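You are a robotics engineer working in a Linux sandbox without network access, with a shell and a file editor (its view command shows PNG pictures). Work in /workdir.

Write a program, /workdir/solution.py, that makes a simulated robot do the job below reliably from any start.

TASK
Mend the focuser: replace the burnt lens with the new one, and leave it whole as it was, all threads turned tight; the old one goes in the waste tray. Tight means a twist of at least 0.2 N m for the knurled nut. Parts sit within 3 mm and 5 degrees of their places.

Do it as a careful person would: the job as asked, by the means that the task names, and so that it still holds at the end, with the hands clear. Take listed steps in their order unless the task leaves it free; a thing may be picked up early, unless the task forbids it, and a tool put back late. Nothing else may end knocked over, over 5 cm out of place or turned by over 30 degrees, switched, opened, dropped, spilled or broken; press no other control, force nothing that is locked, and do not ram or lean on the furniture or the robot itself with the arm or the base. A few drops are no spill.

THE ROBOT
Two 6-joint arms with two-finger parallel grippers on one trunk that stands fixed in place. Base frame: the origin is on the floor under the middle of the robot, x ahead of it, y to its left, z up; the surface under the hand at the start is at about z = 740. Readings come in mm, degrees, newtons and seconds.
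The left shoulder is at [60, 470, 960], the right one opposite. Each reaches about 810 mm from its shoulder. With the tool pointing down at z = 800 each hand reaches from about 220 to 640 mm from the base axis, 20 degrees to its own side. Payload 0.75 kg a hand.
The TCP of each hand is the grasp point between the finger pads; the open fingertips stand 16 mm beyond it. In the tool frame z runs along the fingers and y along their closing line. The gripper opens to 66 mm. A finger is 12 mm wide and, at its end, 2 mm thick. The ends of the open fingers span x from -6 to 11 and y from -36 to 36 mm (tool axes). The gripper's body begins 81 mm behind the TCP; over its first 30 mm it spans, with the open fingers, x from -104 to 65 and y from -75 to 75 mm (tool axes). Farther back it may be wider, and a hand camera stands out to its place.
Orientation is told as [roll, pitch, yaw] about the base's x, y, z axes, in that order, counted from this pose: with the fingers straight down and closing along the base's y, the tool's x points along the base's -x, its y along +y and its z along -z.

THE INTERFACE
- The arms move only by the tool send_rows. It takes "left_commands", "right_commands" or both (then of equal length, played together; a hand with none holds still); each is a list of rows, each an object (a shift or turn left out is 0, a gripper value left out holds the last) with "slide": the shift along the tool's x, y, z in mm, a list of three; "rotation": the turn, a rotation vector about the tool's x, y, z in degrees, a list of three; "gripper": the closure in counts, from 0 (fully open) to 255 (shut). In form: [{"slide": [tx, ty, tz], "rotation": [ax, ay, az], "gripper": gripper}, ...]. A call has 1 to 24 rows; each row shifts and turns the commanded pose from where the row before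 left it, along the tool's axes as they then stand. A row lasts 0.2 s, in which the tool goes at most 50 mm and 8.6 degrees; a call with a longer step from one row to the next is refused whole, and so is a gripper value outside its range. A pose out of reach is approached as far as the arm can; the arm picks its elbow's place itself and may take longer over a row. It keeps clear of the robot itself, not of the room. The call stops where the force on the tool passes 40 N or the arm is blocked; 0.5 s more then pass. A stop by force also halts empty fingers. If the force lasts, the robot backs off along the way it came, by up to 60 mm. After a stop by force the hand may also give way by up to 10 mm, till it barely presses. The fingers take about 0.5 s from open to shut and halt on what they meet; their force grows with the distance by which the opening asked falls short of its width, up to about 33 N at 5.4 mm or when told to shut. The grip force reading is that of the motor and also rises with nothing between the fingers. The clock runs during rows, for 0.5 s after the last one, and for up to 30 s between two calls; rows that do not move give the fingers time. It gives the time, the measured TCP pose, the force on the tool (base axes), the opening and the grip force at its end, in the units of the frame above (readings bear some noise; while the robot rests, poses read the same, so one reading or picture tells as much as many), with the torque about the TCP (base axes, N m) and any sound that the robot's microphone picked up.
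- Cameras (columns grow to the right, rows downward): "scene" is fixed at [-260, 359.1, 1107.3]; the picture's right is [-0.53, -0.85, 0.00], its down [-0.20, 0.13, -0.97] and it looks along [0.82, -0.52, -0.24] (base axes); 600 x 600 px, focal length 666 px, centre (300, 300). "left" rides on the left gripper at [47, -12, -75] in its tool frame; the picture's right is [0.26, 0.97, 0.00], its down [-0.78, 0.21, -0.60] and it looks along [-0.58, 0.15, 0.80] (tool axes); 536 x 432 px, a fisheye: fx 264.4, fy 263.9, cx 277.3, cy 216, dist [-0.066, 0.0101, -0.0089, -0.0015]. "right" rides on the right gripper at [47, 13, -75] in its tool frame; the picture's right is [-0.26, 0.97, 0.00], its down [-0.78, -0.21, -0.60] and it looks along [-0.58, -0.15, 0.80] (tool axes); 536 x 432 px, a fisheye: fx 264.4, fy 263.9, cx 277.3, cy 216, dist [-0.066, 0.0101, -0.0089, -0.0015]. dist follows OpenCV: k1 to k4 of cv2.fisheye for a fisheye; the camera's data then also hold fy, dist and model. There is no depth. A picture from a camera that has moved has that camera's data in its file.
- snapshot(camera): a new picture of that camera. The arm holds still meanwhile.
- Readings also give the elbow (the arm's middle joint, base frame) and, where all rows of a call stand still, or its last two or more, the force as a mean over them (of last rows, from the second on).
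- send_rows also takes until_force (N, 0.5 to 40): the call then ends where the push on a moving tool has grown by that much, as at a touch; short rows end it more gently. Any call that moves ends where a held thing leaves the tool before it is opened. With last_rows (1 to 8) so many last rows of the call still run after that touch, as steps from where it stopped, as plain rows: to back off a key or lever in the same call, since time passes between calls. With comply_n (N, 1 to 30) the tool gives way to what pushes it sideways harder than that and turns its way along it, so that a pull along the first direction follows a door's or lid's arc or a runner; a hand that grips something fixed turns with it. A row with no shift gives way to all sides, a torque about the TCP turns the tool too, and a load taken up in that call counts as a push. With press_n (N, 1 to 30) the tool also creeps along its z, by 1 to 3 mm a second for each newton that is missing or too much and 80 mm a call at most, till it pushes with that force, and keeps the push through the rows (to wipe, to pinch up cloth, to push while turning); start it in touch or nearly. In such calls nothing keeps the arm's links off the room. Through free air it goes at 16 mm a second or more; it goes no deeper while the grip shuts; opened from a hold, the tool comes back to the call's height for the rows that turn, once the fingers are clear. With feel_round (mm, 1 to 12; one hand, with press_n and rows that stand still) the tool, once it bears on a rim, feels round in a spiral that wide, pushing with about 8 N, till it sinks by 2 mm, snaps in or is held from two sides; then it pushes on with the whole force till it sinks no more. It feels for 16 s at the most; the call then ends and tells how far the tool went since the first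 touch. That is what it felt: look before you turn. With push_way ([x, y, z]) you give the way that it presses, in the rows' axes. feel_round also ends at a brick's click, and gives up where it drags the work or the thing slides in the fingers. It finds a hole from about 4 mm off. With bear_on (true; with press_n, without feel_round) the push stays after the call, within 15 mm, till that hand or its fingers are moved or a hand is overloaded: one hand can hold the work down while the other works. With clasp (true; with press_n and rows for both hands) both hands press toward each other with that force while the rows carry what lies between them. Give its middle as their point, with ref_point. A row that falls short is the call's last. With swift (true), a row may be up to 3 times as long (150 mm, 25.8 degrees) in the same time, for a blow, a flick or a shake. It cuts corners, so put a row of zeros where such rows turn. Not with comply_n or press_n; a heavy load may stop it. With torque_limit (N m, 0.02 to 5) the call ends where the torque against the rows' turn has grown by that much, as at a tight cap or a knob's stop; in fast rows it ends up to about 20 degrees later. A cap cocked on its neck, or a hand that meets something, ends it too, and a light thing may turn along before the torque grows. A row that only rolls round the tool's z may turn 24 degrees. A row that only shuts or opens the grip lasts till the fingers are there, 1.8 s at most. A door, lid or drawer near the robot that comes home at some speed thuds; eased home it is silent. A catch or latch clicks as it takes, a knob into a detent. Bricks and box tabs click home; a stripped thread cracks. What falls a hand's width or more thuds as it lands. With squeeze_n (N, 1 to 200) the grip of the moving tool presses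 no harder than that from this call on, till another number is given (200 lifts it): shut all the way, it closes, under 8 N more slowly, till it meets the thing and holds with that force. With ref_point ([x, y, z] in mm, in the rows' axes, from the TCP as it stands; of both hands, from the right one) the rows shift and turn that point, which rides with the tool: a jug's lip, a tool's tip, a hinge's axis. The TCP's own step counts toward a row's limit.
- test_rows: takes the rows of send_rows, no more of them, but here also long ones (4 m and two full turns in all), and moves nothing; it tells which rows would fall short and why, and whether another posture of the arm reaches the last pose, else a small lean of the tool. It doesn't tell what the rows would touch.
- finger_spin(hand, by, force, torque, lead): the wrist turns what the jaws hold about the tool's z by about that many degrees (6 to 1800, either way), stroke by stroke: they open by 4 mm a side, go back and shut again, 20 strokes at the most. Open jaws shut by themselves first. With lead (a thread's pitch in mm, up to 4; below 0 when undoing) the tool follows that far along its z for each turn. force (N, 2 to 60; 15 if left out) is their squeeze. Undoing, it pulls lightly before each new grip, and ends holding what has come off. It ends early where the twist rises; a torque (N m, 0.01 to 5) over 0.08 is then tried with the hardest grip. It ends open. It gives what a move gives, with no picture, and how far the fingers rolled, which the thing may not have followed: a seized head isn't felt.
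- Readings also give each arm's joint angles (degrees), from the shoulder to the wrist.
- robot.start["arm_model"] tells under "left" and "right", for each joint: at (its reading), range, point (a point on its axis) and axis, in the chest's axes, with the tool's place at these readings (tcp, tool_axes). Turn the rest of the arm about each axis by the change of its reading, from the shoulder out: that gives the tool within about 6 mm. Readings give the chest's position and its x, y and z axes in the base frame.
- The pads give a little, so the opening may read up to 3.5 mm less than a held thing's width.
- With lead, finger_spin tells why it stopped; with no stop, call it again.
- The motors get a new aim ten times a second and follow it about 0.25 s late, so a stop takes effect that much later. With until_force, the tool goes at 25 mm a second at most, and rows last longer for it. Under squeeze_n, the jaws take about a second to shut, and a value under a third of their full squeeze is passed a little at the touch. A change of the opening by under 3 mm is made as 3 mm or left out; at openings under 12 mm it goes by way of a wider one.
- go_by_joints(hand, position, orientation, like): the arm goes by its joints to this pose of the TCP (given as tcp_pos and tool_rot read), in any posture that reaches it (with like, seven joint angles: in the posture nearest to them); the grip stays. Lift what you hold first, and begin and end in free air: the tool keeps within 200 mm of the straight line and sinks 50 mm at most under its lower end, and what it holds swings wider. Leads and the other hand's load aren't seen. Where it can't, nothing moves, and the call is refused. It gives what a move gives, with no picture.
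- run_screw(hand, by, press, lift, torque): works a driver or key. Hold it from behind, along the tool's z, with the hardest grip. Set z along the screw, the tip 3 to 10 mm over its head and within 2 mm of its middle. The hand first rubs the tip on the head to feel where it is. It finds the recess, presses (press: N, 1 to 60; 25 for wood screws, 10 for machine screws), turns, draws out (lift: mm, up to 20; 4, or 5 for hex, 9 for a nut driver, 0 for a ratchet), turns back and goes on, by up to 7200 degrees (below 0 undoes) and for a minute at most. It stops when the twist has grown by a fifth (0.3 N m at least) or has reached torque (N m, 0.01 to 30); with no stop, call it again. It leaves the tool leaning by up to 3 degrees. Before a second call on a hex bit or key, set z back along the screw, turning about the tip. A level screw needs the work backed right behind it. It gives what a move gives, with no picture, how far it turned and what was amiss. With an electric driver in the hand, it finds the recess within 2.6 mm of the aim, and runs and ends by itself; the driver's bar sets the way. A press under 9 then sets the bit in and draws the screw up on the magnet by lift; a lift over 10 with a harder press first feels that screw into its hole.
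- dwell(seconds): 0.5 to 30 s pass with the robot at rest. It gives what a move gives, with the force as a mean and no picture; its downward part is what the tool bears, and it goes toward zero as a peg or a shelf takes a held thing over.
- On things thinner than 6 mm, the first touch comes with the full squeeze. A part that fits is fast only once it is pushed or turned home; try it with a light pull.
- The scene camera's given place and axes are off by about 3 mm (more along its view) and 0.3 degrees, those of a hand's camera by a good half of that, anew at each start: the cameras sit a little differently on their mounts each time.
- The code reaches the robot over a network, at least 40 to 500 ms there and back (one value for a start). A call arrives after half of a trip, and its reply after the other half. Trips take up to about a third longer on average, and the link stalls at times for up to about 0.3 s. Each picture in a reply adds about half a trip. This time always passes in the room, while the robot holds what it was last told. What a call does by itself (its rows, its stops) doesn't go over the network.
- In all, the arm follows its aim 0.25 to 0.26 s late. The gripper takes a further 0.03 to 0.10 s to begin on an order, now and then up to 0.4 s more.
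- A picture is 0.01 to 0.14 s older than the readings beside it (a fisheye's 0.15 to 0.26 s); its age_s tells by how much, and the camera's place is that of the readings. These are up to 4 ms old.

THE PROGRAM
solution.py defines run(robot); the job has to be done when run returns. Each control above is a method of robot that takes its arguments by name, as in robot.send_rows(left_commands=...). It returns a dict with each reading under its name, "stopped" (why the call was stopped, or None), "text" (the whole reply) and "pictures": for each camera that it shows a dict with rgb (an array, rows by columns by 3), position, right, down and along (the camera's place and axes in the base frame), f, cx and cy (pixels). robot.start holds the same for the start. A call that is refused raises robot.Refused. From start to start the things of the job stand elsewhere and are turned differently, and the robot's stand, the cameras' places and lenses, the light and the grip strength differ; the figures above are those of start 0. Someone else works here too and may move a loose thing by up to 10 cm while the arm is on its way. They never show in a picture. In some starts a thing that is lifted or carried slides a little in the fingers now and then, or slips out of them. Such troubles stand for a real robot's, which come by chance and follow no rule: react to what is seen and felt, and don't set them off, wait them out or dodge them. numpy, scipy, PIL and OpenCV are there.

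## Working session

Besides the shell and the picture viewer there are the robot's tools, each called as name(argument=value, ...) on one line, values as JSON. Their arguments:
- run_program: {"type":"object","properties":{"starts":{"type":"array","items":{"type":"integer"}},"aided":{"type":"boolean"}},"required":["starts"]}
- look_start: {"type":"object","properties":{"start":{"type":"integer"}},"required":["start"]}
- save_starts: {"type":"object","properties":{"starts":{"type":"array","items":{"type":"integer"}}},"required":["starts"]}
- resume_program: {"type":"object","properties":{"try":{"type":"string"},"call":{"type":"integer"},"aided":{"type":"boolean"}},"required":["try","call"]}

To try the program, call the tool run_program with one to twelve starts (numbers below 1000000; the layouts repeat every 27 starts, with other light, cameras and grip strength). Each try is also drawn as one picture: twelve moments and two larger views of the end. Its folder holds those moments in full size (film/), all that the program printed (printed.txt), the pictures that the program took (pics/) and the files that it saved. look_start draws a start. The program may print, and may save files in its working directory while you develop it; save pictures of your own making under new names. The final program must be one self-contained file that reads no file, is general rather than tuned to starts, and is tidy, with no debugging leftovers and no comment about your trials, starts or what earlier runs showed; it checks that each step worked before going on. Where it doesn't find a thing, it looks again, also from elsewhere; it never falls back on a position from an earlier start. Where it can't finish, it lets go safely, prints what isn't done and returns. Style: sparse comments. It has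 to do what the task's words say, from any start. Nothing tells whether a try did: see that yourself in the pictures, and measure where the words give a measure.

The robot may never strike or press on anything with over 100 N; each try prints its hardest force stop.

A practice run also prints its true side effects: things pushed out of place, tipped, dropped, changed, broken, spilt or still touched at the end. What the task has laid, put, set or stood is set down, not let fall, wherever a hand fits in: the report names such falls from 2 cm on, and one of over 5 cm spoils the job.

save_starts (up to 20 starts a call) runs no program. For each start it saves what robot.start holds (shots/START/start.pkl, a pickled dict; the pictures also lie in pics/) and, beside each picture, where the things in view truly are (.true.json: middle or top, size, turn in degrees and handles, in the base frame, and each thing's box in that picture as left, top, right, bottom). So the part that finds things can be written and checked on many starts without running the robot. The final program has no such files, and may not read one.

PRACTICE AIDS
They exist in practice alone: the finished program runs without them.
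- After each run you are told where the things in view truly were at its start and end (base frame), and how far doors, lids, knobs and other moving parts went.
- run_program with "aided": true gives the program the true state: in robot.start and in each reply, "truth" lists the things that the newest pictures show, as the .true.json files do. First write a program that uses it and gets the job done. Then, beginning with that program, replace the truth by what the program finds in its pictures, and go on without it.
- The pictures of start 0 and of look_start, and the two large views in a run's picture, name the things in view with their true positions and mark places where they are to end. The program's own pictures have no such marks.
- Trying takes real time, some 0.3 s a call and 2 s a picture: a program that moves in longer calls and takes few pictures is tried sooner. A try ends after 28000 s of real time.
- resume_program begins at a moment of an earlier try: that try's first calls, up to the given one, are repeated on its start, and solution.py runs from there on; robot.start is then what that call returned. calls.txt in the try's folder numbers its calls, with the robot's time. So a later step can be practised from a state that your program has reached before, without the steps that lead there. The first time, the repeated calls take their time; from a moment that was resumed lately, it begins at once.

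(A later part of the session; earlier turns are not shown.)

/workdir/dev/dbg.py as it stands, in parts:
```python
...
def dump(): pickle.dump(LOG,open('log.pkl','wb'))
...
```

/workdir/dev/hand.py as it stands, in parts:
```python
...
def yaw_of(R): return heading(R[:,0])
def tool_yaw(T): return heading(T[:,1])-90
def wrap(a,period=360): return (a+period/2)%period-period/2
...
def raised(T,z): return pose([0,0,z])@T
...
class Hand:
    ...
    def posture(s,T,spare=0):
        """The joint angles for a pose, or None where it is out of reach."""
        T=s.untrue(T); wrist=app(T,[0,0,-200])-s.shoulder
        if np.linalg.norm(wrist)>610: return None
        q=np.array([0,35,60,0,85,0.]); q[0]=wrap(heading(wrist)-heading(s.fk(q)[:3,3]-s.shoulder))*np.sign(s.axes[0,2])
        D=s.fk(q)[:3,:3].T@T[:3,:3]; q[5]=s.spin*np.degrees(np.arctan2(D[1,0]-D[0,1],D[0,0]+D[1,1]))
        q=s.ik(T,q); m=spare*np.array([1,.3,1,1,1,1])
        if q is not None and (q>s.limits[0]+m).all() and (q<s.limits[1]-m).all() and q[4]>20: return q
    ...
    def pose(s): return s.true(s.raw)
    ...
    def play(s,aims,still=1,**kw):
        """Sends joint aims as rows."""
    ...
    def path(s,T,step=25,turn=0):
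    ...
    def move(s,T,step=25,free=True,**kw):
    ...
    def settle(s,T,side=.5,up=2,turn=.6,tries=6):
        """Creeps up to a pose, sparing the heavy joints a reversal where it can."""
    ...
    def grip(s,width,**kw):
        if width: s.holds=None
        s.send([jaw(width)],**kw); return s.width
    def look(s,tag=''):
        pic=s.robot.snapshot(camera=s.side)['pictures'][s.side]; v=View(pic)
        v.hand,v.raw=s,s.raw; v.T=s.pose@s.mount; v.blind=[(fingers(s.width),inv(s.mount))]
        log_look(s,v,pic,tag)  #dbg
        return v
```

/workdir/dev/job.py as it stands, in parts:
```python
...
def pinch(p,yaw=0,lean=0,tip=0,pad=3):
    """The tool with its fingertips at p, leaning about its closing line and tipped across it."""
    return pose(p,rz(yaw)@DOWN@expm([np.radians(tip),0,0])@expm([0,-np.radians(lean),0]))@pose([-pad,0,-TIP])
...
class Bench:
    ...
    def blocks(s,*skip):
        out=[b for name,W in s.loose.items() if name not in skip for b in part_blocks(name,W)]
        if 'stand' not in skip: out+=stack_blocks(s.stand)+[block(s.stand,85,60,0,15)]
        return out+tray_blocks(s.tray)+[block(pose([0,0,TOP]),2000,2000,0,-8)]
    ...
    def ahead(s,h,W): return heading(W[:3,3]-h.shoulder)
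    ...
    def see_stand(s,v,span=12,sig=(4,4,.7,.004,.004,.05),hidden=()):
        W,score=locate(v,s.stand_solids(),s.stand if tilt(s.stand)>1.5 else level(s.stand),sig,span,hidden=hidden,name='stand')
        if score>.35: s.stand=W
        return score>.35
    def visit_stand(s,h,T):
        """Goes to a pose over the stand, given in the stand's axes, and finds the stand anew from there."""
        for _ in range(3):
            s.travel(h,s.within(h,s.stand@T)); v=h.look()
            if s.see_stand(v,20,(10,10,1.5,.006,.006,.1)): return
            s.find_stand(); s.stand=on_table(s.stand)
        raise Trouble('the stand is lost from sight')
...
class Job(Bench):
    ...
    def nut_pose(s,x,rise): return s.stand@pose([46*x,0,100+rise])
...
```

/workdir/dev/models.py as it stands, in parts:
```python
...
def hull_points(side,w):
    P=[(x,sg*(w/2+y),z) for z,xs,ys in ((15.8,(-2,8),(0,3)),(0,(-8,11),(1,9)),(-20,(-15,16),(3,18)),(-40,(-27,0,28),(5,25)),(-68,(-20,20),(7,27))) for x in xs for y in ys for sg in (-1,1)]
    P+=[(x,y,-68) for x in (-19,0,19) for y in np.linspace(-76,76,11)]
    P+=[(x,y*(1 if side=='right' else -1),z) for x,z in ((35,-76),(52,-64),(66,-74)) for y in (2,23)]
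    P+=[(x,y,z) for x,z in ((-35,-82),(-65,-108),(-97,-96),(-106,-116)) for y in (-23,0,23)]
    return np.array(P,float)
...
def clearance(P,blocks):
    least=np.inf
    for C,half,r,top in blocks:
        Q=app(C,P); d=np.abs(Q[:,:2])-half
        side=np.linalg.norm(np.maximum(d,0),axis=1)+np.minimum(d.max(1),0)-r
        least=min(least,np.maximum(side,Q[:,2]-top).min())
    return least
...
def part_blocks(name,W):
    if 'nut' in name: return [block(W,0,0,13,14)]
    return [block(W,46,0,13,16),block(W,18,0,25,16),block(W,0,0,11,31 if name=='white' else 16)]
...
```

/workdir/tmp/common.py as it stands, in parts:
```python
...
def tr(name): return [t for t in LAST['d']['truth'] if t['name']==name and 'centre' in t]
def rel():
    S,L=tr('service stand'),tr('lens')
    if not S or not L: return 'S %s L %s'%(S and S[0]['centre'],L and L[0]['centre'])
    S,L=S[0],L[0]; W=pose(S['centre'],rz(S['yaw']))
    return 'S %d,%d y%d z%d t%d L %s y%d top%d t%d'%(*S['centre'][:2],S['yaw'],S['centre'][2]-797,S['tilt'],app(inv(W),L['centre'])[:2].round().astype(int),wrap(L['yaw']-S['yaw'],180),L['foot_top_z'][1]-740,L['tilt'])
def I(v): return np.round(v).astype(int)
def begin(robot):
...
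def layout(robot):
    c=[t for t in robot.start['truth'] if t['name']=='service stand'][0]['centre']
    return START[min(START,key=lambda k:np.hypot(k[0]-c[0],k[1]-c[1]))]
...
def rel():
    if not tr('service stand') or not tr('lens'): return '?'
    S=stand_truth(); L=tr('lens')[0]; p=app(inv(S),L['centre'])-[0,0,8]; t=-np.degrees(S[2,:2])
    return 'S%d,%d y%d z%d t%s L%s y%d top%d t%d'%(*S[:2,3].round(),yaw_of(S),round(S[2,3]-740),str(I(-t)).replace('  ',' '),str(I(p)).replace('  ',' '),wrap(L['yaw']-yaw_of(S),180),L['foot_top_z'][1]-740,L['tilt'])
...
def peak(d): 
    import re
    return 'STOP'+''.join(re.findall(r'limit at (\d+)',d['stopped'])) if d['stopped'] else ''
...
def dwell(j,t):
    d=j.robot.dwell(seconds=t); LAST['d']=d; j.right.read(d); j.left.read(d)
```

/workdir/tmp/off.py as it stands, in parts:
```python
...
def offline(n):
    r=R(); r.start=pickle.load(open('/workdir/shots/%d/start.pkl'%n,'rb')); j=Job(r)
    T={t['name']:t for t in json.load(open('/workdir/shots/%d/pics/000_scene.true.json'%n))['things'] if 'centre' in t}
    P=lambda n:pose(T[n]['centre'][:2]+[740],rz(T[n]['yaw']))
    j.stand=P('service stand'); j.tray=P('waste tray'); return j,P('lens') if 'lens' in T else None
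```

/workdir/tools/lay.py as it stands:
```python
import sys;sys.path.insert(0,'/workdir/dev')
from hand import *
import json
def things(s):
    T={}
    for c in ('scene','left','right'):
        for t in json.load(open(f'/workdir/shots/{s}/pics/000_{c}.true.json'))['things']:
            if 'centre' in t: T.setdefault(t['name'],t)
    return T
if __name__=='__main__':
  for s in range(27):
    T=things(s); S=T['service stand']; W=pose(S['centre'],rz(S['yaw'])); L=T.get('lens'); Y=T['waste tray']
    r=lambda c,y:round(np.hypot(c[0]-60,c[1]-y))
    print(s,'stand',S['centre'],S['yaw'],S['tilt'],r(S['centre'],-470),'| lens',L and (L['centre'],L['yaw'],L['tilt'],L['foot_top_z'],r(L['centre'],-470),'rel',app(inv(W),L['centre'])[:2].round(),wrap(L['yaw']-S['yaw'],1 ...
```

```bash
cd /workdir; sed -n 240,318p dev/job.py; python3 tools/lay.py | head -40; cat tmp/off.py; cat tools/n.sh
```

```text
                return True
            note('missed',name,h.error(G)[0],h.width)  #dbg
            h.grip(g.opening); h.move(raised(h.pose,40))
        raise Trouble('the %s could not be picked up'%title(name))
    def put(s,h,W):
        """Sets the held part down, unless it meets something on the way. Tells whether it did."""
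        name=h.holds; s.travel(h,s.within(h,raised(W@inv(h.held),45),600)); s.in_hand(h,h.look())
        G=W@inv(h.held); h.move(raised(G,12),step=8); h.lower(raised(G,-12))
        if h.error(G)[0][2]<-4: h.lower(raised(G,-12),short=4)
        note('put',name,h.error(G)[0],h.force)  #dbg
        if h.error(G)[0][2]<-9:
            h.move(raised(G,60),step=12); return False
        s.loose[name]=pose([0,0,W[2,3]-TOP])@on_table(h.pose@h.held); h.relax(); h.grip(h.width+12); h.move(raised(h.pose,45),step=12)
        return True
    def lay(s,h,W):
        """Sets the held part down at a spot, or at another one if that is taken."""
        name=h.holds
        for _ in range(3):
            if W is not None:
                if 'nut' in name: W=pose(W[:3,3],rz(yaw_of(W)+yaw_of(h.pose@h.held)-tool_yaw(h.pose)))
                ways=[(abs(q[5]),side) for side in (0,180) for q in [s.fits(h,W@pose(R=rz(side))@inv(h.held),62,(name,),3,0,45)] if q is not None]
                if ways and s.put(h,W@pose(R=rz(min(ways)[1]))): return
                s.free[cell(app(W,patch(20,20,3)))]=False
            W=next(s.spots(name),None)
        raise Trouble('the %s could not be set down'%title(name))
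    def usable(s,h,name,W,grasps):
        near=lambda G:np.linalg.norm(app(raised(G,60),[0,0,-200])-h.shoulder)<592
        return [g for g in grasps if near(W@g.T) and s.fits(h,W@g.T,62,(name,),3,2,60) is not None]
    def fetch(s,name,grasps,wished=()):
        """Takes a part with one of these grasps, first moving it to where they fit if need be."""
        for _ in range(3):
            if wished and s.pick(s.right,name,wished) or s.pick(s.right,name,grasps): return
            s.bring(name)
        raise Trouble('the %s cannot be taken where it lies'%title(name))
    def bring(s,name,wanted=lambda W:True):
        """Moves a part to a free spot by whatever grasp reaches it."""
        h=s.right; here=s.loose[name]
        if 'nut' in name: here=s.loose[name]=pose(here[:3,3],rz(s.ahead(h,here)))
        g=s.choose(h,here,any_grasp(name),(name,),room=3,spare=0)
        if g is None: raise Trouble('the %s lies out of reach'%title(name))
        W=s.room_for(name,lambda W:wanted(W) and any(s.fits(h,W@pose(R=rz(side))@g.T,g.opening,(name,),6,4) is not None for side in (0,180)))
        if s.pick(h,name,[g]): s.lay(h,W)
    def tray_places(s):
        ways=sorted(product((0,-12,12,-24,24),(0,-20,20,-38,38)),key=lambda w:abs(w[0])+.6*abs(w[1]))
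        return [s.tray@pose([x,0,4],rz(side+turn)) for x,turn in ways for side in (0,180)]
    def tray_plan(s,W):
        """A hand and the grasps with which it can carry the burnt lens from W into the tray."""
        for h in (s.right,s.left):
            if max(s.reach(h,s.tray[:3,3]),s.reach(h,W[:3,3]))>740: continue
            at_start=s.usable(h,'burnt',W,by_flats(LEANS))
            for T in s.tray_places() if at_start else ():
                grasps=s.usable(h,'burnt',T,at_start)
                if grasps: return h,grasps
    def in_tray(s,h):
        I=Sight(s.see_tray(h)).at(app(s.tray,patch(85,50,3)+[0,0,16])[:,None])[:,0]
        share=((I[:,0]<100)&(I[:,1]<25)&(I[:,3]>.9)).mean()
        note('in tray',round(share,2))  #dbg
        return share>.11
    def into_tray(s,h):
        g=Grasp(inv(h.held),62,47.5)
        for _ in range(4):
            T=next((T for T in s.tray_places() if s.fits(h,T@g.T,62,('burnt',),1.5,0,50) is not None),None)
            if T is None: break
            s.travel(h,s.within(h,raised(T@g.T,70),600)); v=h.look(); s.in_hand(h,v)
            W,score=locate(v,tray_model(),s.tray,[6,6,4,.01,.01,.05],hidden=[(part_model('burnt'),h.pose@h.held)],name='tray')
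            if score>.45 and gap(W,s.tray)<10 and s.put(h,T): return
            s.see_tray(h)
        raise Trouble('the burnt lens could not be put in the waste tray')
    def discard(s):
        for _ in range(5):
            if 'burnt' not in s.loose: return
            if np.all(np.abs(app(inv(s.tray),s.loose['burnt'][:3,3])[:2])<[85,50]):
                h=min((s.right,s.left),key=lambda h:s.reach(h,s.tray[:3,3]))
                if s.in_tray(h): del s.loose['burnt']; return
                s.find_part(h,'burnt')
            plan=s.tray_plan(s.loose['burnt'])
            if plan is None:
                W=s.spot('burnt',s.tray_plan)
                if W is None: raise Trouble('the waste tray is out of reach')
0 stand [530.0, -252.0, 805.0] -89.0 5 518 | lens ([492.0, -330.0, 752.0], -43.0, 10, [740.0, 764.0], 454, 'rel', array([ 77., -39.]), 46.0) | tray [397.0, 6.0] 107.0 583 573
1 stand [525.0, -254.0, 807.0] -55.0 8 513 | lens ([585.0, -302.0, 748.0], -68.0, 0, [740.0, 756.0], 551, 'rel', array([74., 22.]), -13.0) | tray [410.0, -64.0] -178.0 536 638
2 stand [457.0, -66.0, 797.0] -54.0 0 566 | lens ([644.0, -437.0, 748.0], -85.0, 0, [740.0, 756.0], 585, 'rel', array([410., -67.]), -31.0) | tray [560.0, 180.0] -90.0 820 578
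3 stand [493.0, -136.0, 804.0] -16.0 8 547 | lens ([515.0, -236.0, 748.0], -59.0, 0, [740.0, 756.0], 512, 'rel', array([ 49., -90.]), -43.0) | tray [572.0, 118.0] -39.0 780 621
4 stand [468.0, -157.0, 797.0] -120.0 0 514 | lens ([438.0, -326.0, 748.0], -88.0, 0, [740.0, 756.0], 404, 'rel', array([161.,  59.]), 32.0) | tray [510.0, 180.0] -90.0 791 535
5 stand [545.0, -122.0, 801.0] -77.0 3 597 | lens ([519.0, -185.0, 756.0], -114.0, 8, [739.0, 772.0], 540, 'rel', array([ 56., -40.]), -37.0) | tray [560.0, 330.0] -90.0 943 519
6 stand [529.0, -147.0, 797.0] -133.0 0 569 | lens ([514.0, -348.0, 748.0], -88.0, 0, [740.0, 756.0], 470, 'rel', array([157., 126.]), 45.0) | tray [510.0, 180.0] -90.0 791 535
7 stand [484.0, -212.0, 797.0] -39.0 0 496 | lens ([623.0, -283.0, 748.0], -72.0, 0, [740.0, 756.0], 593, 'rel', array([153.,  32.]), -33.0) | tray [510.0, 180.0] -90.0 791 535
8 stand [465.0, 53.0, 797.0] -66.0 0 661 | lens ([649.0, -141.0, 748.0], -68.0, 0, [740.0, 756.0], 675, 'rel', array([252.,  89.]), -2.0) | tray [510.0, 280.0] -90.0 875 488
9 stand [465.0, -44.0, 797.0] -138.0 0 588 | lens ([383.0, -102.0, 751.0], -96.0, 5, [739.0, 763.0], 490, 'rel', array([100., -12.]), 42.0) | tray [501.0, 202.0] -20.0 804 516
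10 stand [486.0, -269.0, 797.0] -153.0 0 471 | lens ([376.0, -443.0, 748.0], 44.0, 0, [740.0, 756.0], 317, 'rel', array([177., 105.]), 17.0) | tray [510.0, 130.0] -90.0 750 564
11 stand [496.0, -114.0, 797.0] -27.0 0 563 | lens ([686.0, -358.0, 748.0], -69.0, 0, [740.0, 756.0], 636, 'rel', array([ 280., -131.]), -42.0) | tray [560.0, 180.0] -90.0 820 578
12 stand [377.0, -162.0, 797.0] -27.0 0 442 | lens ([597.0, -252.0, 748.0], -70.0, 0, [740.0, 756.0], 580, 'rel', array([237.,  20.]), -43.0) | tray [564.0, 84.0] 154.0 749 635
13 stand [505.0, -114.0, 797.0] -111.0 0 570 | lens ([391.0, -155.0, 748.0], -79.0, 0, [740.0, 756.0], 457, 'rel', array([ 79., -92.]), 32.0) | tray [455.0, 162.0] -80.0 745 501
14 stand [490.0, -66.0, 797.0] -96.0 0 590 | lens ([536.0, -308.0, 748.0], -106.0, 0, [740.0, 756.0], 503, 'rel', array([236.,  71.]), -10.0) | tray [610.0, 230.0] -90.0 890 600
15 stand [496.0, -287.0, 797.0] -86.0 0 473 | lens ([566.0, -350.0, 751.0], -75.0, 6, [739.0, 764.0], 520, 'rel', array([68., 65.]), 11.0) | tray [569.0, 13.0] -95.0 702 684
16 stand [427.0, -105.0, 797.0] -12.0 0 518 | lens ([522.0, -95.0, 749.0], -58.0, 3, [739.0, 759.0], 595, 'rel', array([91., 30.]), -46.0) | tray [521.0, 115.0] 125.0 745 582
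17 stand [517.0, -183.0, 797.0] -23.0 0 540 | lens ([607.0, -190.0, 750.0], -68.0, 5, [739.0, 761.0], 614, 'rel', array([86., 29.]), -45.0) | tray [510.0, 180.0] -90.0 791 535
18 stand [413.0, 18.0, 797.0] -45.0 0 602 | lens ([606.0, -375.0, 748.0], -87.0, 0, [740.0, 756.0], 554, 'rel', array([ 414., -141.]), -42.0) | tray [510.0, 280.0] -90.0 875 488
19 stand [461.0, -69.0, 797.0] -69.0 0 567 | lens ([673.0, -340.0, 748.0], -69.0, 0, [740.0, 756.0], 627, 'rel', array([329., 101.]), 0.0) | tray [510.0, 180.0] -90.0 791 535
20 stand [403.0, -197.0, 797.0] -30.0 0 438 | lens ([606.0, -332.0, 748.0], -74.0, 0, [740.0, 756.0], 563, 'rel', array([243., -15.]), -44.0) | tray [510.0, 180.0] -90.0 791 535
21 stand [535.0, -231.0, 800.0] -74.0 3 532 | lens ([495.0, -298.0, 754.0], -104.0, 6, [740.0, 769.0], 468, 'rel', array([ 53., -57.]), -30.0) | tray [505.0, -17.0] 167.0 635 660
22 stand [450.0, -100.0, 797.0] -90.0 0 538 | lens ([512.0, -298.0, 748.0], -62.0, 0, [740.0, 756.0], 484, 'rel', array([198.,  62.]), 28.0) | tray [510.0, 280.0] -90.0 875 488
23 stand [463.0, -232.0, 797.0] -74.0 0 468 | lens ([584.0, -411.0, 748.0], -86.0, 0, [740.0, 756.0], 527, 'rel', array([205.,  67.]), -12.0) | tray [510.0, 180.0] -90.0 791 535
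24 stand [350.0, 11.0, 797.0] -41.0 0 562 | lens ([624.0, -334.0, 748.0], -70.0, 0, [740.0, 756.0], 580, 'rel', array([433., -81.]), -29.0) | tray [510.0, 230.0] -90.0 832 510
25 stand [408.0, -119.0, 799.0] -63.0 3 494 | lens ([470.0, -163.0, 753.0], -74.0, 6, [739.0, 767.0], 512, 'rel', array([67., 35.]), -11.0) | tray [458.0, 160.0] -59.0 745 504
26 stand [373.0, -84.0, 797.0] -15.0 0 497 | lens ([499.0, -144.0, 748.0], -56.0, 0, [740.0, 756.0], 547, 'rel', array([137., -25.]), -41.0) | tray [492.0, 181.0] 40.0 781 520
import sys;sys.path[:0]=['/workdir/dev','/workdir/tmp']
from job import *
import json
class R: pass
def offline(n):
    r=R(); r.start=pickle.load(open('/workdir/shots/%d/start.pkl'%n,'rb')); j=Job(r)
    T={t['name']:t for t in json.load(open('/workdir/shots/%d/pics/000_scene.true.json'%n))['things'] if 'centre' in t}
    P=lambda n:pose(T[n]['centre'][:2]+[740],rz(T[n]['yaw']))
    j.stand=P('service stand'); j.tray=P('waste tray'); return j,P('lens') if 'lens' in T else None
#!/bin/bash
# usage: n.sh run [indent]  notes up to an indent level
for d in /workdir/runs/$1*; do echo "== $d"; grep -vE "^[0-9/]+ {${2:-3},}[a-z]" $d/notes.txt | cut -c1-${3:-190}; done
```

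```bash
cd /workdir; for i in 0 5 16 17; do ls shots/$i shots/$i/pics 2>/dev/null | head -12; done; cat shots/0/pics/000_scene.true.json | head -120
```

```text
shots/0:
pics
start.pkl

shots/0/pics:
000_left.json
000_left.png
000_left.true.json
000_right.json
000_right.png
000_right.true.json
000_scene.json
shots/5:
pics
start.pkl

shots/5/pics:
000_left.json
000_left.png
000_left.true.json
000_right.json
000_right.png
000_right.true.json
000_scene.json
shots/16:
pics
start.pkl

shots/16/pics:
000_left.json
000_left.png
000_left.true.json
000_right.json
000_right.png
000_right.true.json
000_scene.json
shots/17:
pics
start.pkl

shots/17/pics:
000_left.json
000_left.png
000_left.true.json
000_right.json
000_right.png
000_right.true.json
000_scene.json
{"time_s": 0.0, "things": [{"name": "service stand", "centre": [530.0, -252.0, 805.0], "size": [170.0, 120.0, 114.0], "yaw": -89.0, "tilt": 5, "foot_top_z": [739.0, 871.0], "box": [298, 297, 429, 396]}, {"name": "collimator", "centre": [528.0, -254.0, 774.0], "size": [118.0, 48.0, 16.0], "yaw": -89.0, "tilt": 5, "foot_top_z": [761.0, 788.0], "box": [330, 346, 393, 372]}, {"name": "spacer block", "centre": [529.0, -253.0, 793.0], "size": [118.0, 48.0, 22.0], "yaw": -89.0, "tilt": 5, "foot_top_z": [776.0, 810.0], "box": [329, 333, 393, 362]}, {"name": "lens", "centre": [492.0, -330.0, 752.0], "size": [118.0, 48.0, 16.0], "yaw": -43.0, "tilt": 10, "foot_top_z": [740.0, 764.0], "box": [399, 353, 430, 386]}, {"name": "cover glass", "centre": [531.0, -250.0, 828.0], "size": [118.0, 48.0, 16.0], "yaw": -89.0, "tilt": 5, "foot_top_z": [814.0, 842.0], "box": [327, 313, 391, 338]}, {"name": "nozzle plate", "centre": [532.0, -248.0, 852.0], "size": [118.0, 48.0, 31.0], "yaw": -89.0, "tilt": 5, "foot_top_z": [830.0, 873.0], "box": [326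, 299, 391, 328]}, {"name": "knurled nut", "centre": [531.0, -202.0, 851.0], "size": [25.0, 25.0, 14.0], "yaw": -89.0, "tilt": 5, "foot_top_z": [843.0, 860.0], "box": [326, 307, 343, 320]}, {"name": "knurled nut", "centre": [533.0, -293.0, 859.0], "size": [25.0, 25.0, 14.0], "yaw": -89.0, "tilt": 5, "foot_top_z": [850.0, 867.0], "box": [373, 295, 390, 307]}, {"name": "burnt lens", "centre": [530.0, -251.0, 812.0], "size": [118.0, 48.0, 16.0], "yaw": -89.0, "tilt": 5, "foot_top_z": [798.0, 826.0], "box": [328, 323, 392, 349]}, {"name": "waste tray", "top": [397.0, 6.0, 744.0], "size": [178.0, 108.0], "yaw": 107.0}, {"name": "waste tray", "centre": [397.0, 6.0, 755.0], "size": [190.0, 120.0, 30.0], "yaw": 107.0, "tilt": 0, "foot_top_z": [740.0, 770.0], "box": [164, 392, 344, 490]}, {"name": "cylinder barrel", "centre": [245.0, 290.0, 765.0], "size": [32.0, 32.0, 50.0], "yaw": -81.0, "tilt": 0, "foot_top_z": [740.0, 790.0], "box": [15, 539, 53, 553]}]}
```

```bash
cd /workdir; cat > tmp/t.py <<'E'
from off import *
for n in (0,16):
    j,L=offline(n); h=j.right; out=[]
    c=app(j.stand,[80,-50 if n==0 else 50,8])
    for way in range(0,360,20):
      for lean in (-100,-90,-80,-70,-60,50,60,70):
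        for d in (30,60,90):
          for z in (20,35,50,70,90):
            G=pinch(c-d*rz(way)[:,0]*np.sign(lean)+[0,0,z],way,lean,pad=0)
            P=app(G,hull_points('right',66)); P=np.vstack([P,app(G,[(x,y,zz) for x in(-45,45) for y in(-45,45) for zz in (-130,-200)])])
            if clearance(P,j.blocks()+part_blocks('lens',L))<15: continue
            C=G@h.mount; r=app(inv(C),c)
            if abs(np.degrees(np.arctan2(r[1],r[2])))>38: continue
            T=G; q=h.ik(T,[0,35,60,0,85,0.])
            q=h.posture(G)
            if q is None: continue
            out.append((round(C[2,3]-740),way,lean,d,z,round(np.linalg.norm(r)),q.round()))
    for o in sorted(out,key=lambda o:o[0])[:12]: print(n,o)
print(h.limits)
E
cd tmp; python3 t.py
```

```text
0 (30, 60, 70, 30, 35, 135, array([ -12.,   41.,  126.,  103.,   66., -166.]))
0 (30, 60, 70, 60, 35, 164, array([ -17.,   40.,  127.,   98.,   68., -167.]))
0 (30, 60, 70, 90, 35, 194, array([ -23.,   40.,  128.,   93.,   69., -168.]))
0 (30, 80, 70, 30, 35, 135, array([ -14.,   46.,  107.,   78.,   74., -152.]))
0 (30, 80, 70, 60, 35, 164, array([ -18.,   46.,  106.,   74.,   76., -152.]))
0 (30, 80, 70, 90, 35, 194, array([ -22.,   47.,  105.,   70.,   78., -152.]))
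0 (30, 100, 70, 30, 35, 135, array([ -11.,   54.,   86.,   61.,   87., -143.]))
0 (30, 100, 70, 60, 35, 164, array([ -15.,   56.,   82.,   59.,   90., -143.]))
0 (30, 100, 70, 90, 35, 194, array([ -18.,   58.,   78.,   56.,   94., -142.]))
0 (30, 120, 70, 30, 35, 135, array([  -7.,   65.,   60.,   51.,  105., -138.]))
0 (30, 300, 70, 60, 35, 164, array([ 51.,  54.,  87., -61.,  87., 144.]))
0 (30, 300, 70, 90, 35, 194, array([ 55.,  55.,  84., -58.,  90., 143.]))
16 (30, 80, 70, 90, 35, 194, array([  15.,   49.,  100.,  101.,   60., -147.]))
16 (30, 100, 70, 60, 35, 164, array([  15.,   61.,   69.,   78.,   73., -128.]))
16 (30, 100, 70, 90, 35, 194, array([  12.,   61.,   70.,   76.,   75., -129.]))
16 (45, 80, 70, 90, 50, 196, array([  15.,   46.,  101.,  100.,   60., -146.]))
16 (45, 100, 70, 60, 50, 167, array([  15.,   59.,   70.,   77.,   73., -127.]))
16 (45, 100, 70, 90, 50, 196, array([  12.,   59.,   71.,   76.,   76., -128.]))
16 (48, 80, 60, 90, 35, 198, array([  17.,   44.,  100.,   92.,   50., -138.]))
16 (48, 100, 60, 60, 35, 168, array([  17.,   57.,   71.,   69.,   67., -121.]))
16 (48, 100, 60, 90, 35, 198, array([  14.,   56.,   72.,   68.,   69., -123.]))
16 (63, 80, 60, 90, 50, 201, array([  17.,   42.,  101.,   91.,   50., -136.]))
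16 (63, 100, 60, 60, 50, 173, array([  17.,   55.,   71.,   68.,   67., -120.]))
16 (63, 100, 60, 90, 50, 201, array([  14.,   54.,   72.,   67.,   70., -122.]))
[[-171.  -100.    20.  -171.  -101.  -171. ]
 [ 171.    68.5  168.   171.   122.   171. ]]
```

```bash
cd /workdir; cat > solution.py <<'E'
import sys;sys.path[:0]=['/workdir/dev','/workdir/tmp']
from common import *
def run(robot):
  try:
    j,h=begin(robot); n=layout(robot); h.grip(66)
    c=app(j.stand,[80,-50 if n==0 else 50,0]); c[2]=TOP+8
    for way,lean,d,z in (((100,70,60,42),(60,70,60,42)) if n==0 else ((100,70,80,42),)):
        G=pinch(c-d*rz(way)[:,0]+[0,0,z],way,lean,pad=0)
        try:
            h.move(raised(G,130),still=2); h.move(G,step=12,still=2); h.look(); print(way,h.pose[:3,3],h.force); h.move(raised(G,130))
        except Trouble as e: print(e)
  finally: dump()
E
```

```text
(no output)
```

run_program(starts=[0,16], aided=true)

```text
start 0: the program ran to its end; ended at 44 s after 20 calls; force stops 0; side effects: none; picture: runs/039_start0/film.png
truly, at the start (base frame, mm): service stand middle [530.0, -252.0, 805.0], turned -89.0 degrees; collimator middle [528.0, -254.0, 774.0], turned -89.0 degrees; spacer block middle [529.0, -253.0, 793.0], turned -89.0 degrees; lens middle [492.0, -330.0, 752.0], turned -43.0 degrees; cover glass middle [531.0, -250.0, 828.0], turned -89.0 degrees; nozzle plate middle [532.0, -248.0, 852.0], turned -89.0 degrees; knurled nut middle [531.0, -202.0, 851.0], turned -89.0 degrees; knurled nut middle [533.0, -293.0, 859.0], turned -89.0 degrees; burnt lens middle [530.0, -251.0, 812.0], turned -89.0 degrees; waste tray top [397.0, 6.0, 744.0], turned 107.0 degrees; waste tray middle [397.0, 6.0, 755.0], turned 107.0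 degrees; cylinder barrel middle [245.0, 290.0, 765.0], turned -81.0 degrees
truly, at the end (base frame, mm): service stand middle [530.0, -252.0, 805.0], turned -89.0 degrees; collimator middle [528.0, -254.0, 774.0], turned -89.0 degrees; spacer block middle [529.0, -253.0, 793.0], turned -89.0 degrees; lens middle [492.0, -330.0, 752.0], turned -43.0 degrees; cover glass middle [531.0, -250.0, 828.0], turned -89.0 degrees; nozzle plate middle [532.0, -248.0, 852.0], turned -89.0 degrees; knurled nut middle [531.0, -202.0, 851.0], turned -89.0 degrees; knurled nut middle [533.0, -293.0, 859.0], turned -89.0 degrees; burnt lens middle [530.0, -251.0, 812.0], turned -89.0 degrees; waste tray top [397.0, 6.0, 744.0], turned 107.0 degrees; cylinder barrel middle [245.0, 290.0, 765.0], turned -81.0 degrees; waste tray middle [397.0, 6.0, 755.0], turned 107.0 degrees
begin S527,-256 y-88 z8 t[ 5 -3] L[ 73 -36 -12] y45 top24 t10
100 [ 490.7 -410.   796.3] [-5.4  1.5  3. ]
60 [ 441.9 -400.7  799.2] [-2.6  0.1  2.8]

start 16: the program ran to its end; ended at 36 s after 16 calls; force stops 0; side effects: none; picture: runs/039_start16/film.png
truly, at the start (base frame, mm): service stand middle [427.0, -105.0, 797.0], turned -12.0 degrees; collimator middle [427.0, -105.0, 766.0], turned -12.0 degrees; spacer block middle [427.0, -105.0, 785.0], turned -12.0 degrees; lens middle [522.0, -95.0, 749.0], turned -58.0 degrees; cover glass middle [427.0, -105.0, 820.0], turned -12.0 degrees; nozzle plate middle [427.0, -105.0, 843.0], turned -12.0 degrees; knurled nut middle [382.0, -96.0, 847.0], turned -12.0 degrees; knurled nut middle [472.0, -114.0, 847.0], turned -12.0 degrees; burnt lens middle [427.0, -105.0, 804.0], turned -12.0 degrees; waste tray top [521.0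, 115.0, 744.0], turned 125.0 degrees; waste tray middle [521.0, 115.0, 755.0], turned 125.0 degrees; cylinder barrel middle [245.0, 390.0, 765.0], turned -81.0 degrees
truly, at the end (base frame, mm): service stand middle [427.0, -105.0, 797.0], turned -12.0 degrees; collimator middle [427.0, -105.0, 766.0], turned -12.0 degrees; spacer block middle [427.0, -105.0, 785.0], turned -12.0 degrees; lens middle [522.0, -95.0, 749.0], turned -58.0 degrees; cover glass middle [427.0, -105.0, 820.0], turned -12.0 degrees; nozzle plate middle [427.0, -105.0, 843.0], turned -12.0 degrees; knurled nut middle [382.0, -96.0, 847.0], turned -12.0 degrees; knurled nut middle [472.0, -115.0, 847.0], turned -12.0 degrees; burnt lens middle [427.0, -105.0, 804.0], turned -12.0 degrees; waste tray top [521.0, 115.0, 744.0], turned 125.0 degrees; cylinder barrel middle [245.0, 390.0, 765.0], turned -81.0 degrees; leaflet middle [794.0, -49.0, 873.0], turned -88.0 degrees; waste tray middle [521.0, 115.0, 755.0], turned 125.0 degrees
begin S427,-105 y-11 z0 t[0 0] L[91 29 1] y-46 top19 t3
100 [ 532.5  -164.2   794.96] [-6.  -1.9  2.6]
```

```bash
cd /workdir; ls runs/039_start0/pics runs/039_start16/pics; python3 -c "
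import cv2,glob,numpy as np
fs=sorted(glob.glob('runs/039_start0/pics/*right.png'))[-2:]+sorted(glob.glob('runs/039_start16/pics/*right.png'))[-1:]
ims=[cv2.resize(cv2.imread(f)[0:260,70:470],None,fx=3,fy=3,interpolation=cv2.INTER_CUBIC)[150:650] for f in fs]
im=np.vstack(ims); cv2.imwrite('tmp/a.png',(255*(im/255.)**.7).astype(np.uint8))"
```

```text
runs/039_start0/pics:
000_left.json
000_left.png
000_right.json
000_right.png
000_scene.json
000_scene.png
006_right.json
006_right.png
009_right.json
009_right.png
012_right.json
012_right.png
015_right.json
015_right.png
020_right.json
020_right.png
026_right.json
026_right.png

runs/039_start16/pics:
000_left.json
000_left.png
000_right.json
000_right.png
000_scene.json
000_scene.png
006_right.json
006_right.png
009_right.json
009_right.png
012_right.json
012_right.png
015_right.json
015_right.png
020_right.json
020_right.png
```

View /workdir/tmp/a.png

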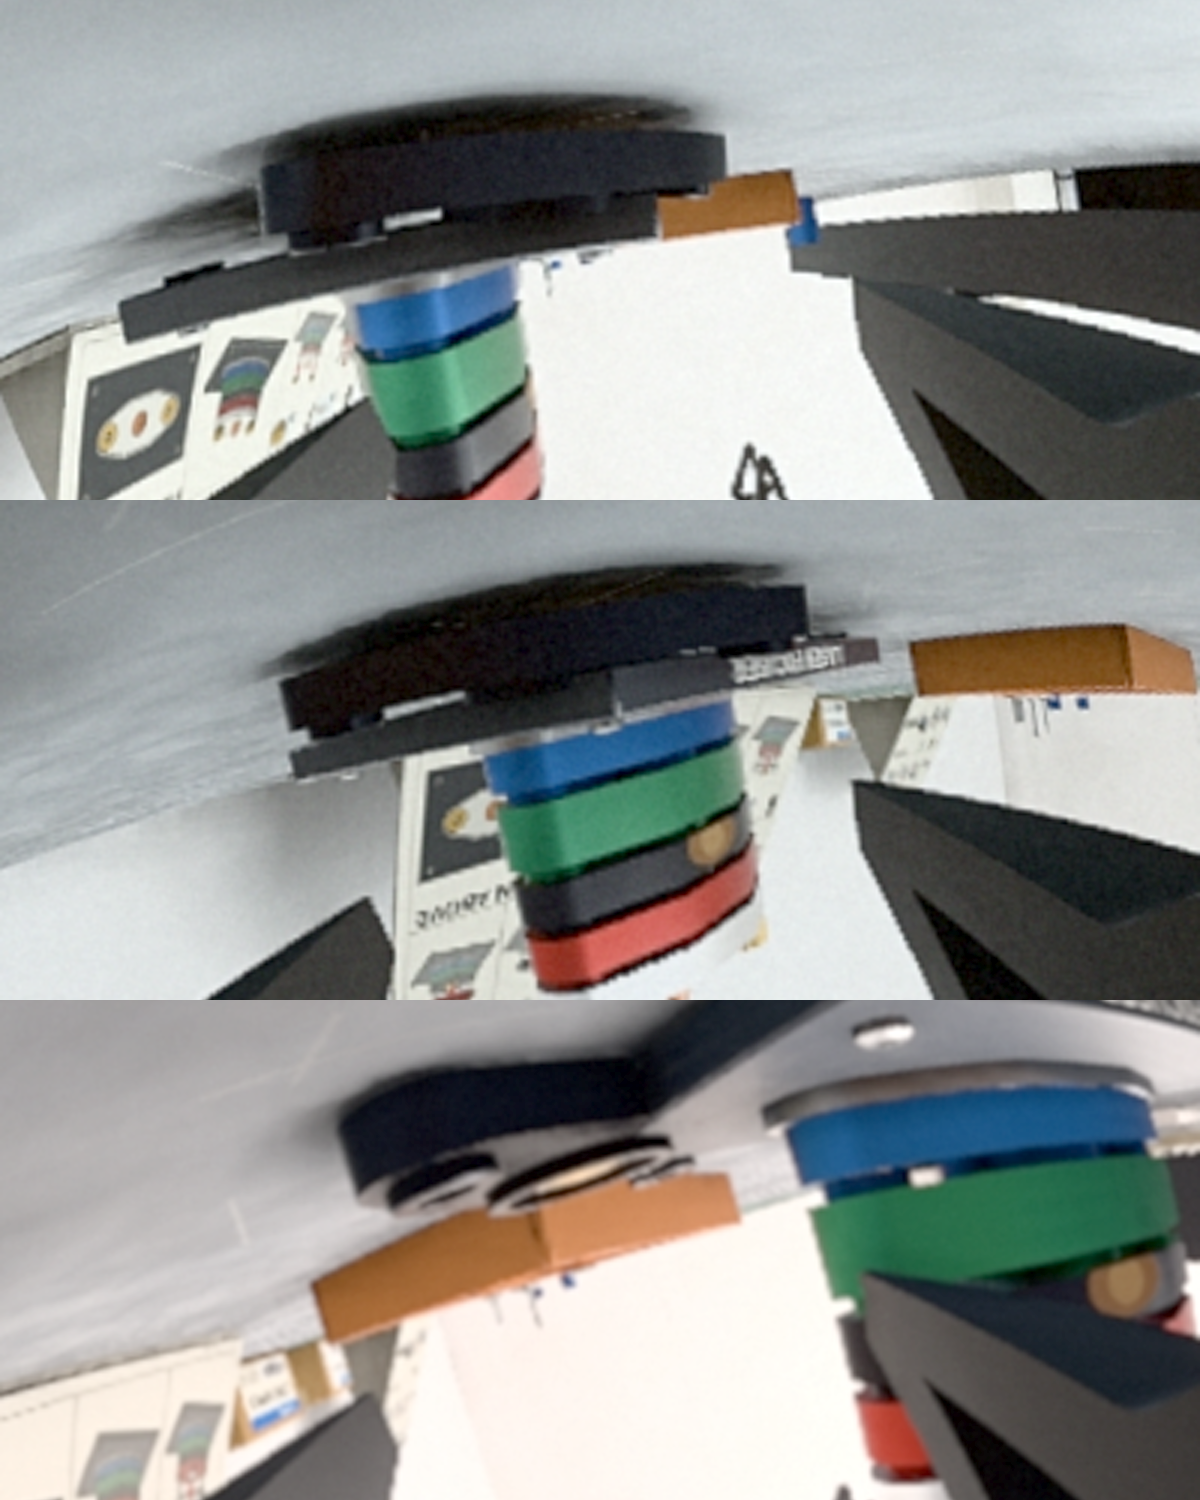

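```bash
cd /workdir; python3 -c "
import cv2,glob,numpy as np
fs=sorted(glob.glob('runs/039_start0/pics/*right.png'))[-2:]
ims=[cv2.resize(cv2.imread(f)[70:170,100:370][::-1,::-1],None,fx=5.5,fy=5.5,interpolation=cv2.INTER_CUBIC) for f in fs]
im=np.vstack(ims); cv2.imwrite('tmp/a.png',np.clip(255*(im/160.)**.55,0,255).astype(np.uint8))"
```

```text
(no output)
```

View /workdir/tmp/a.png

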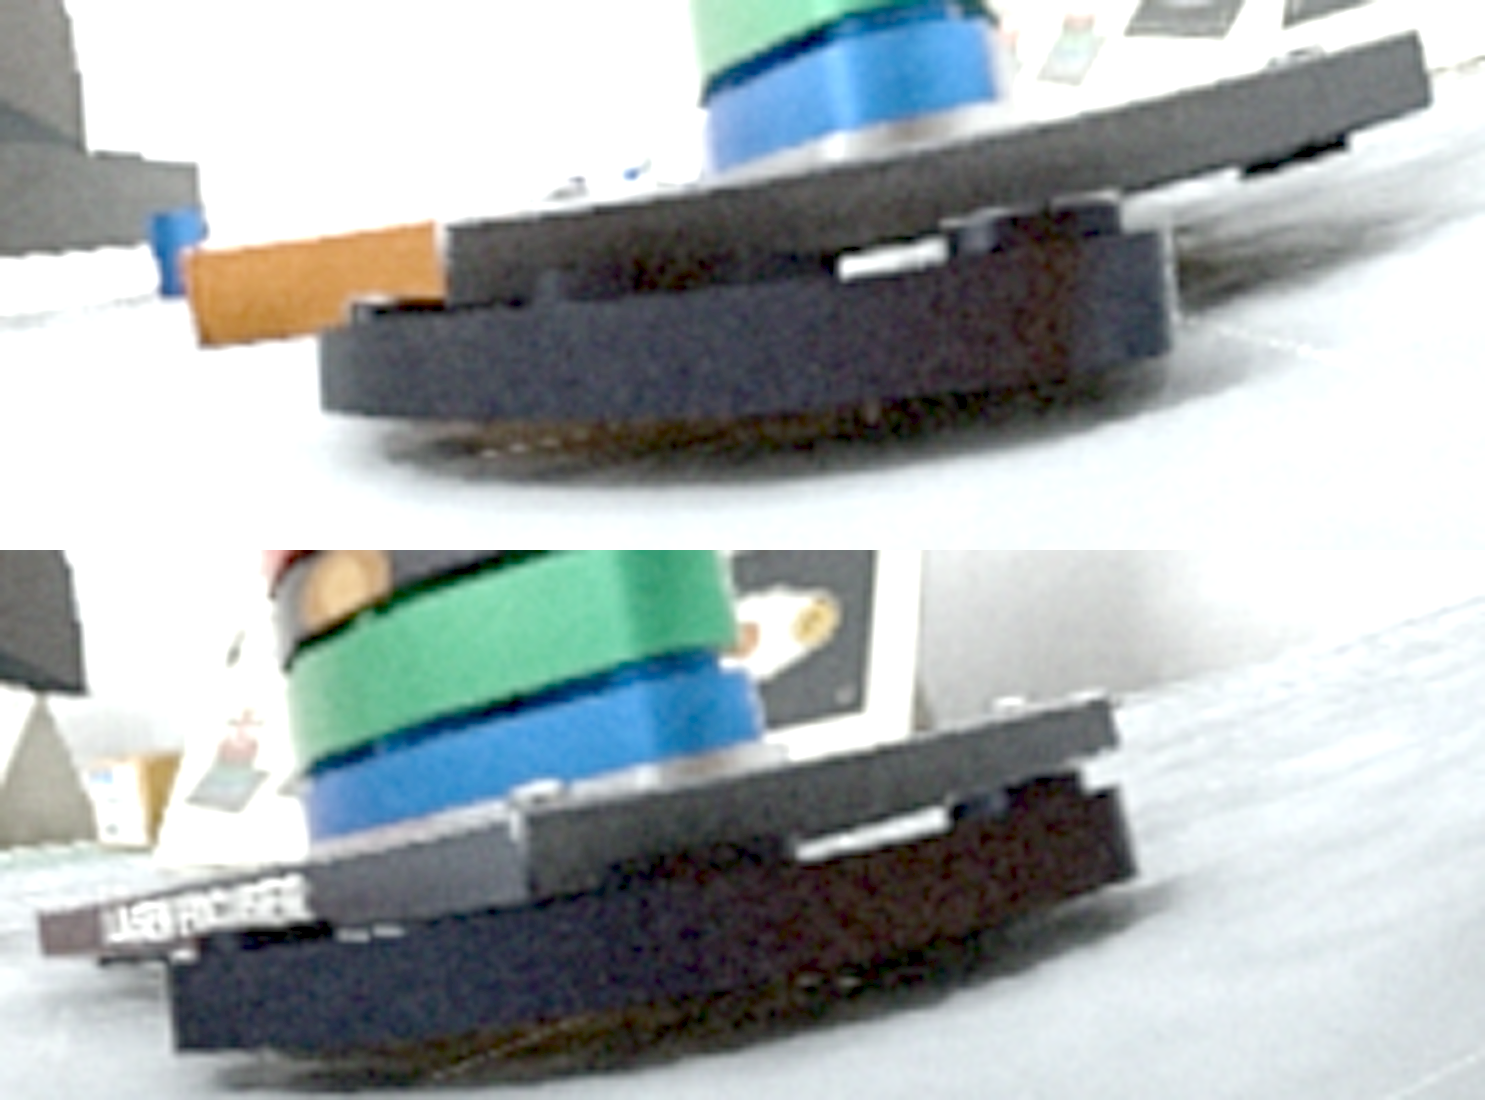

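```bash
cd /workdir; cat >> tmp/common.py <<'E'
def nut_hold(j,h,x):
    N=j.nut_pose(x,0); opts=[]
    for lean,turn in product((0,10,20,30,40),range(-90,91,15)):
        G=pinch(app(N,[0,0,6.5]),j.ahead(h,N)+turn,lean,pad=0)
        if h.posture(G,3) is not None and h.posture(raised(G,50),1) is not None: opts.append((lean+abs(turn)*.1+.2*abs(wrap(tool_yaw(G)-yaw_of(j.stand),180)),lean,turn,G))
    _,lean,turn,G=min(opts,key=lambda o:o[0]); g=inv(j.stand)@G
    h.grip(40); j.visit_stand(h,pose([0,0,40])@g); h.move(raised(j.stand@g,10),step=12,still=2); j.see_stand(h.look())
    h.move(j.stand@g,step=6); h.settle(j.stand@g,.8,1.5,.8); print('nut',lean,turn,h.grip(0),rel())
def hoist(h,dz,most=31,step=3):
    z0=h.pose[2,3]
    for i in range(40):
        if (h.pose[2,3]-z0-dz)*np.sign(dz)>0 or -h.force[2]*np.sign(dz)>most: break
        d=h.play([h.ik(raised(h.command,step*np.sign(dz)),h.q)])
        if d['stopped']: print(peak(d)); break
    print('hoist',round(h.pose[2,3]-z0,1),I(h.force),h.width,rel())
def lens_side(j):
    return np.sign(app(inv(j.stand),tr('lens')[0]['centre'])[0])
E
cat > solution.py <<'E'
import sys;sys.path[:0]=['/workdir/dev','/workdir/tmp']
from common import *
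def run(robot):
  try:
    j,h=begin(robot); nut_hold(j,h,lens_side(j)); z=h.pose[2,3]
    for k in range(2):
        hoist(h,10)
        for i in range(2): dwell(j,20); print('  ',I(h.force),rel())
        hoist(h,z-h.pose[2,3]-3,15)
        dwell(j,20); print('  ',I(h.force),rel())
  finally: dump()
E
```

```text
(no output)
```

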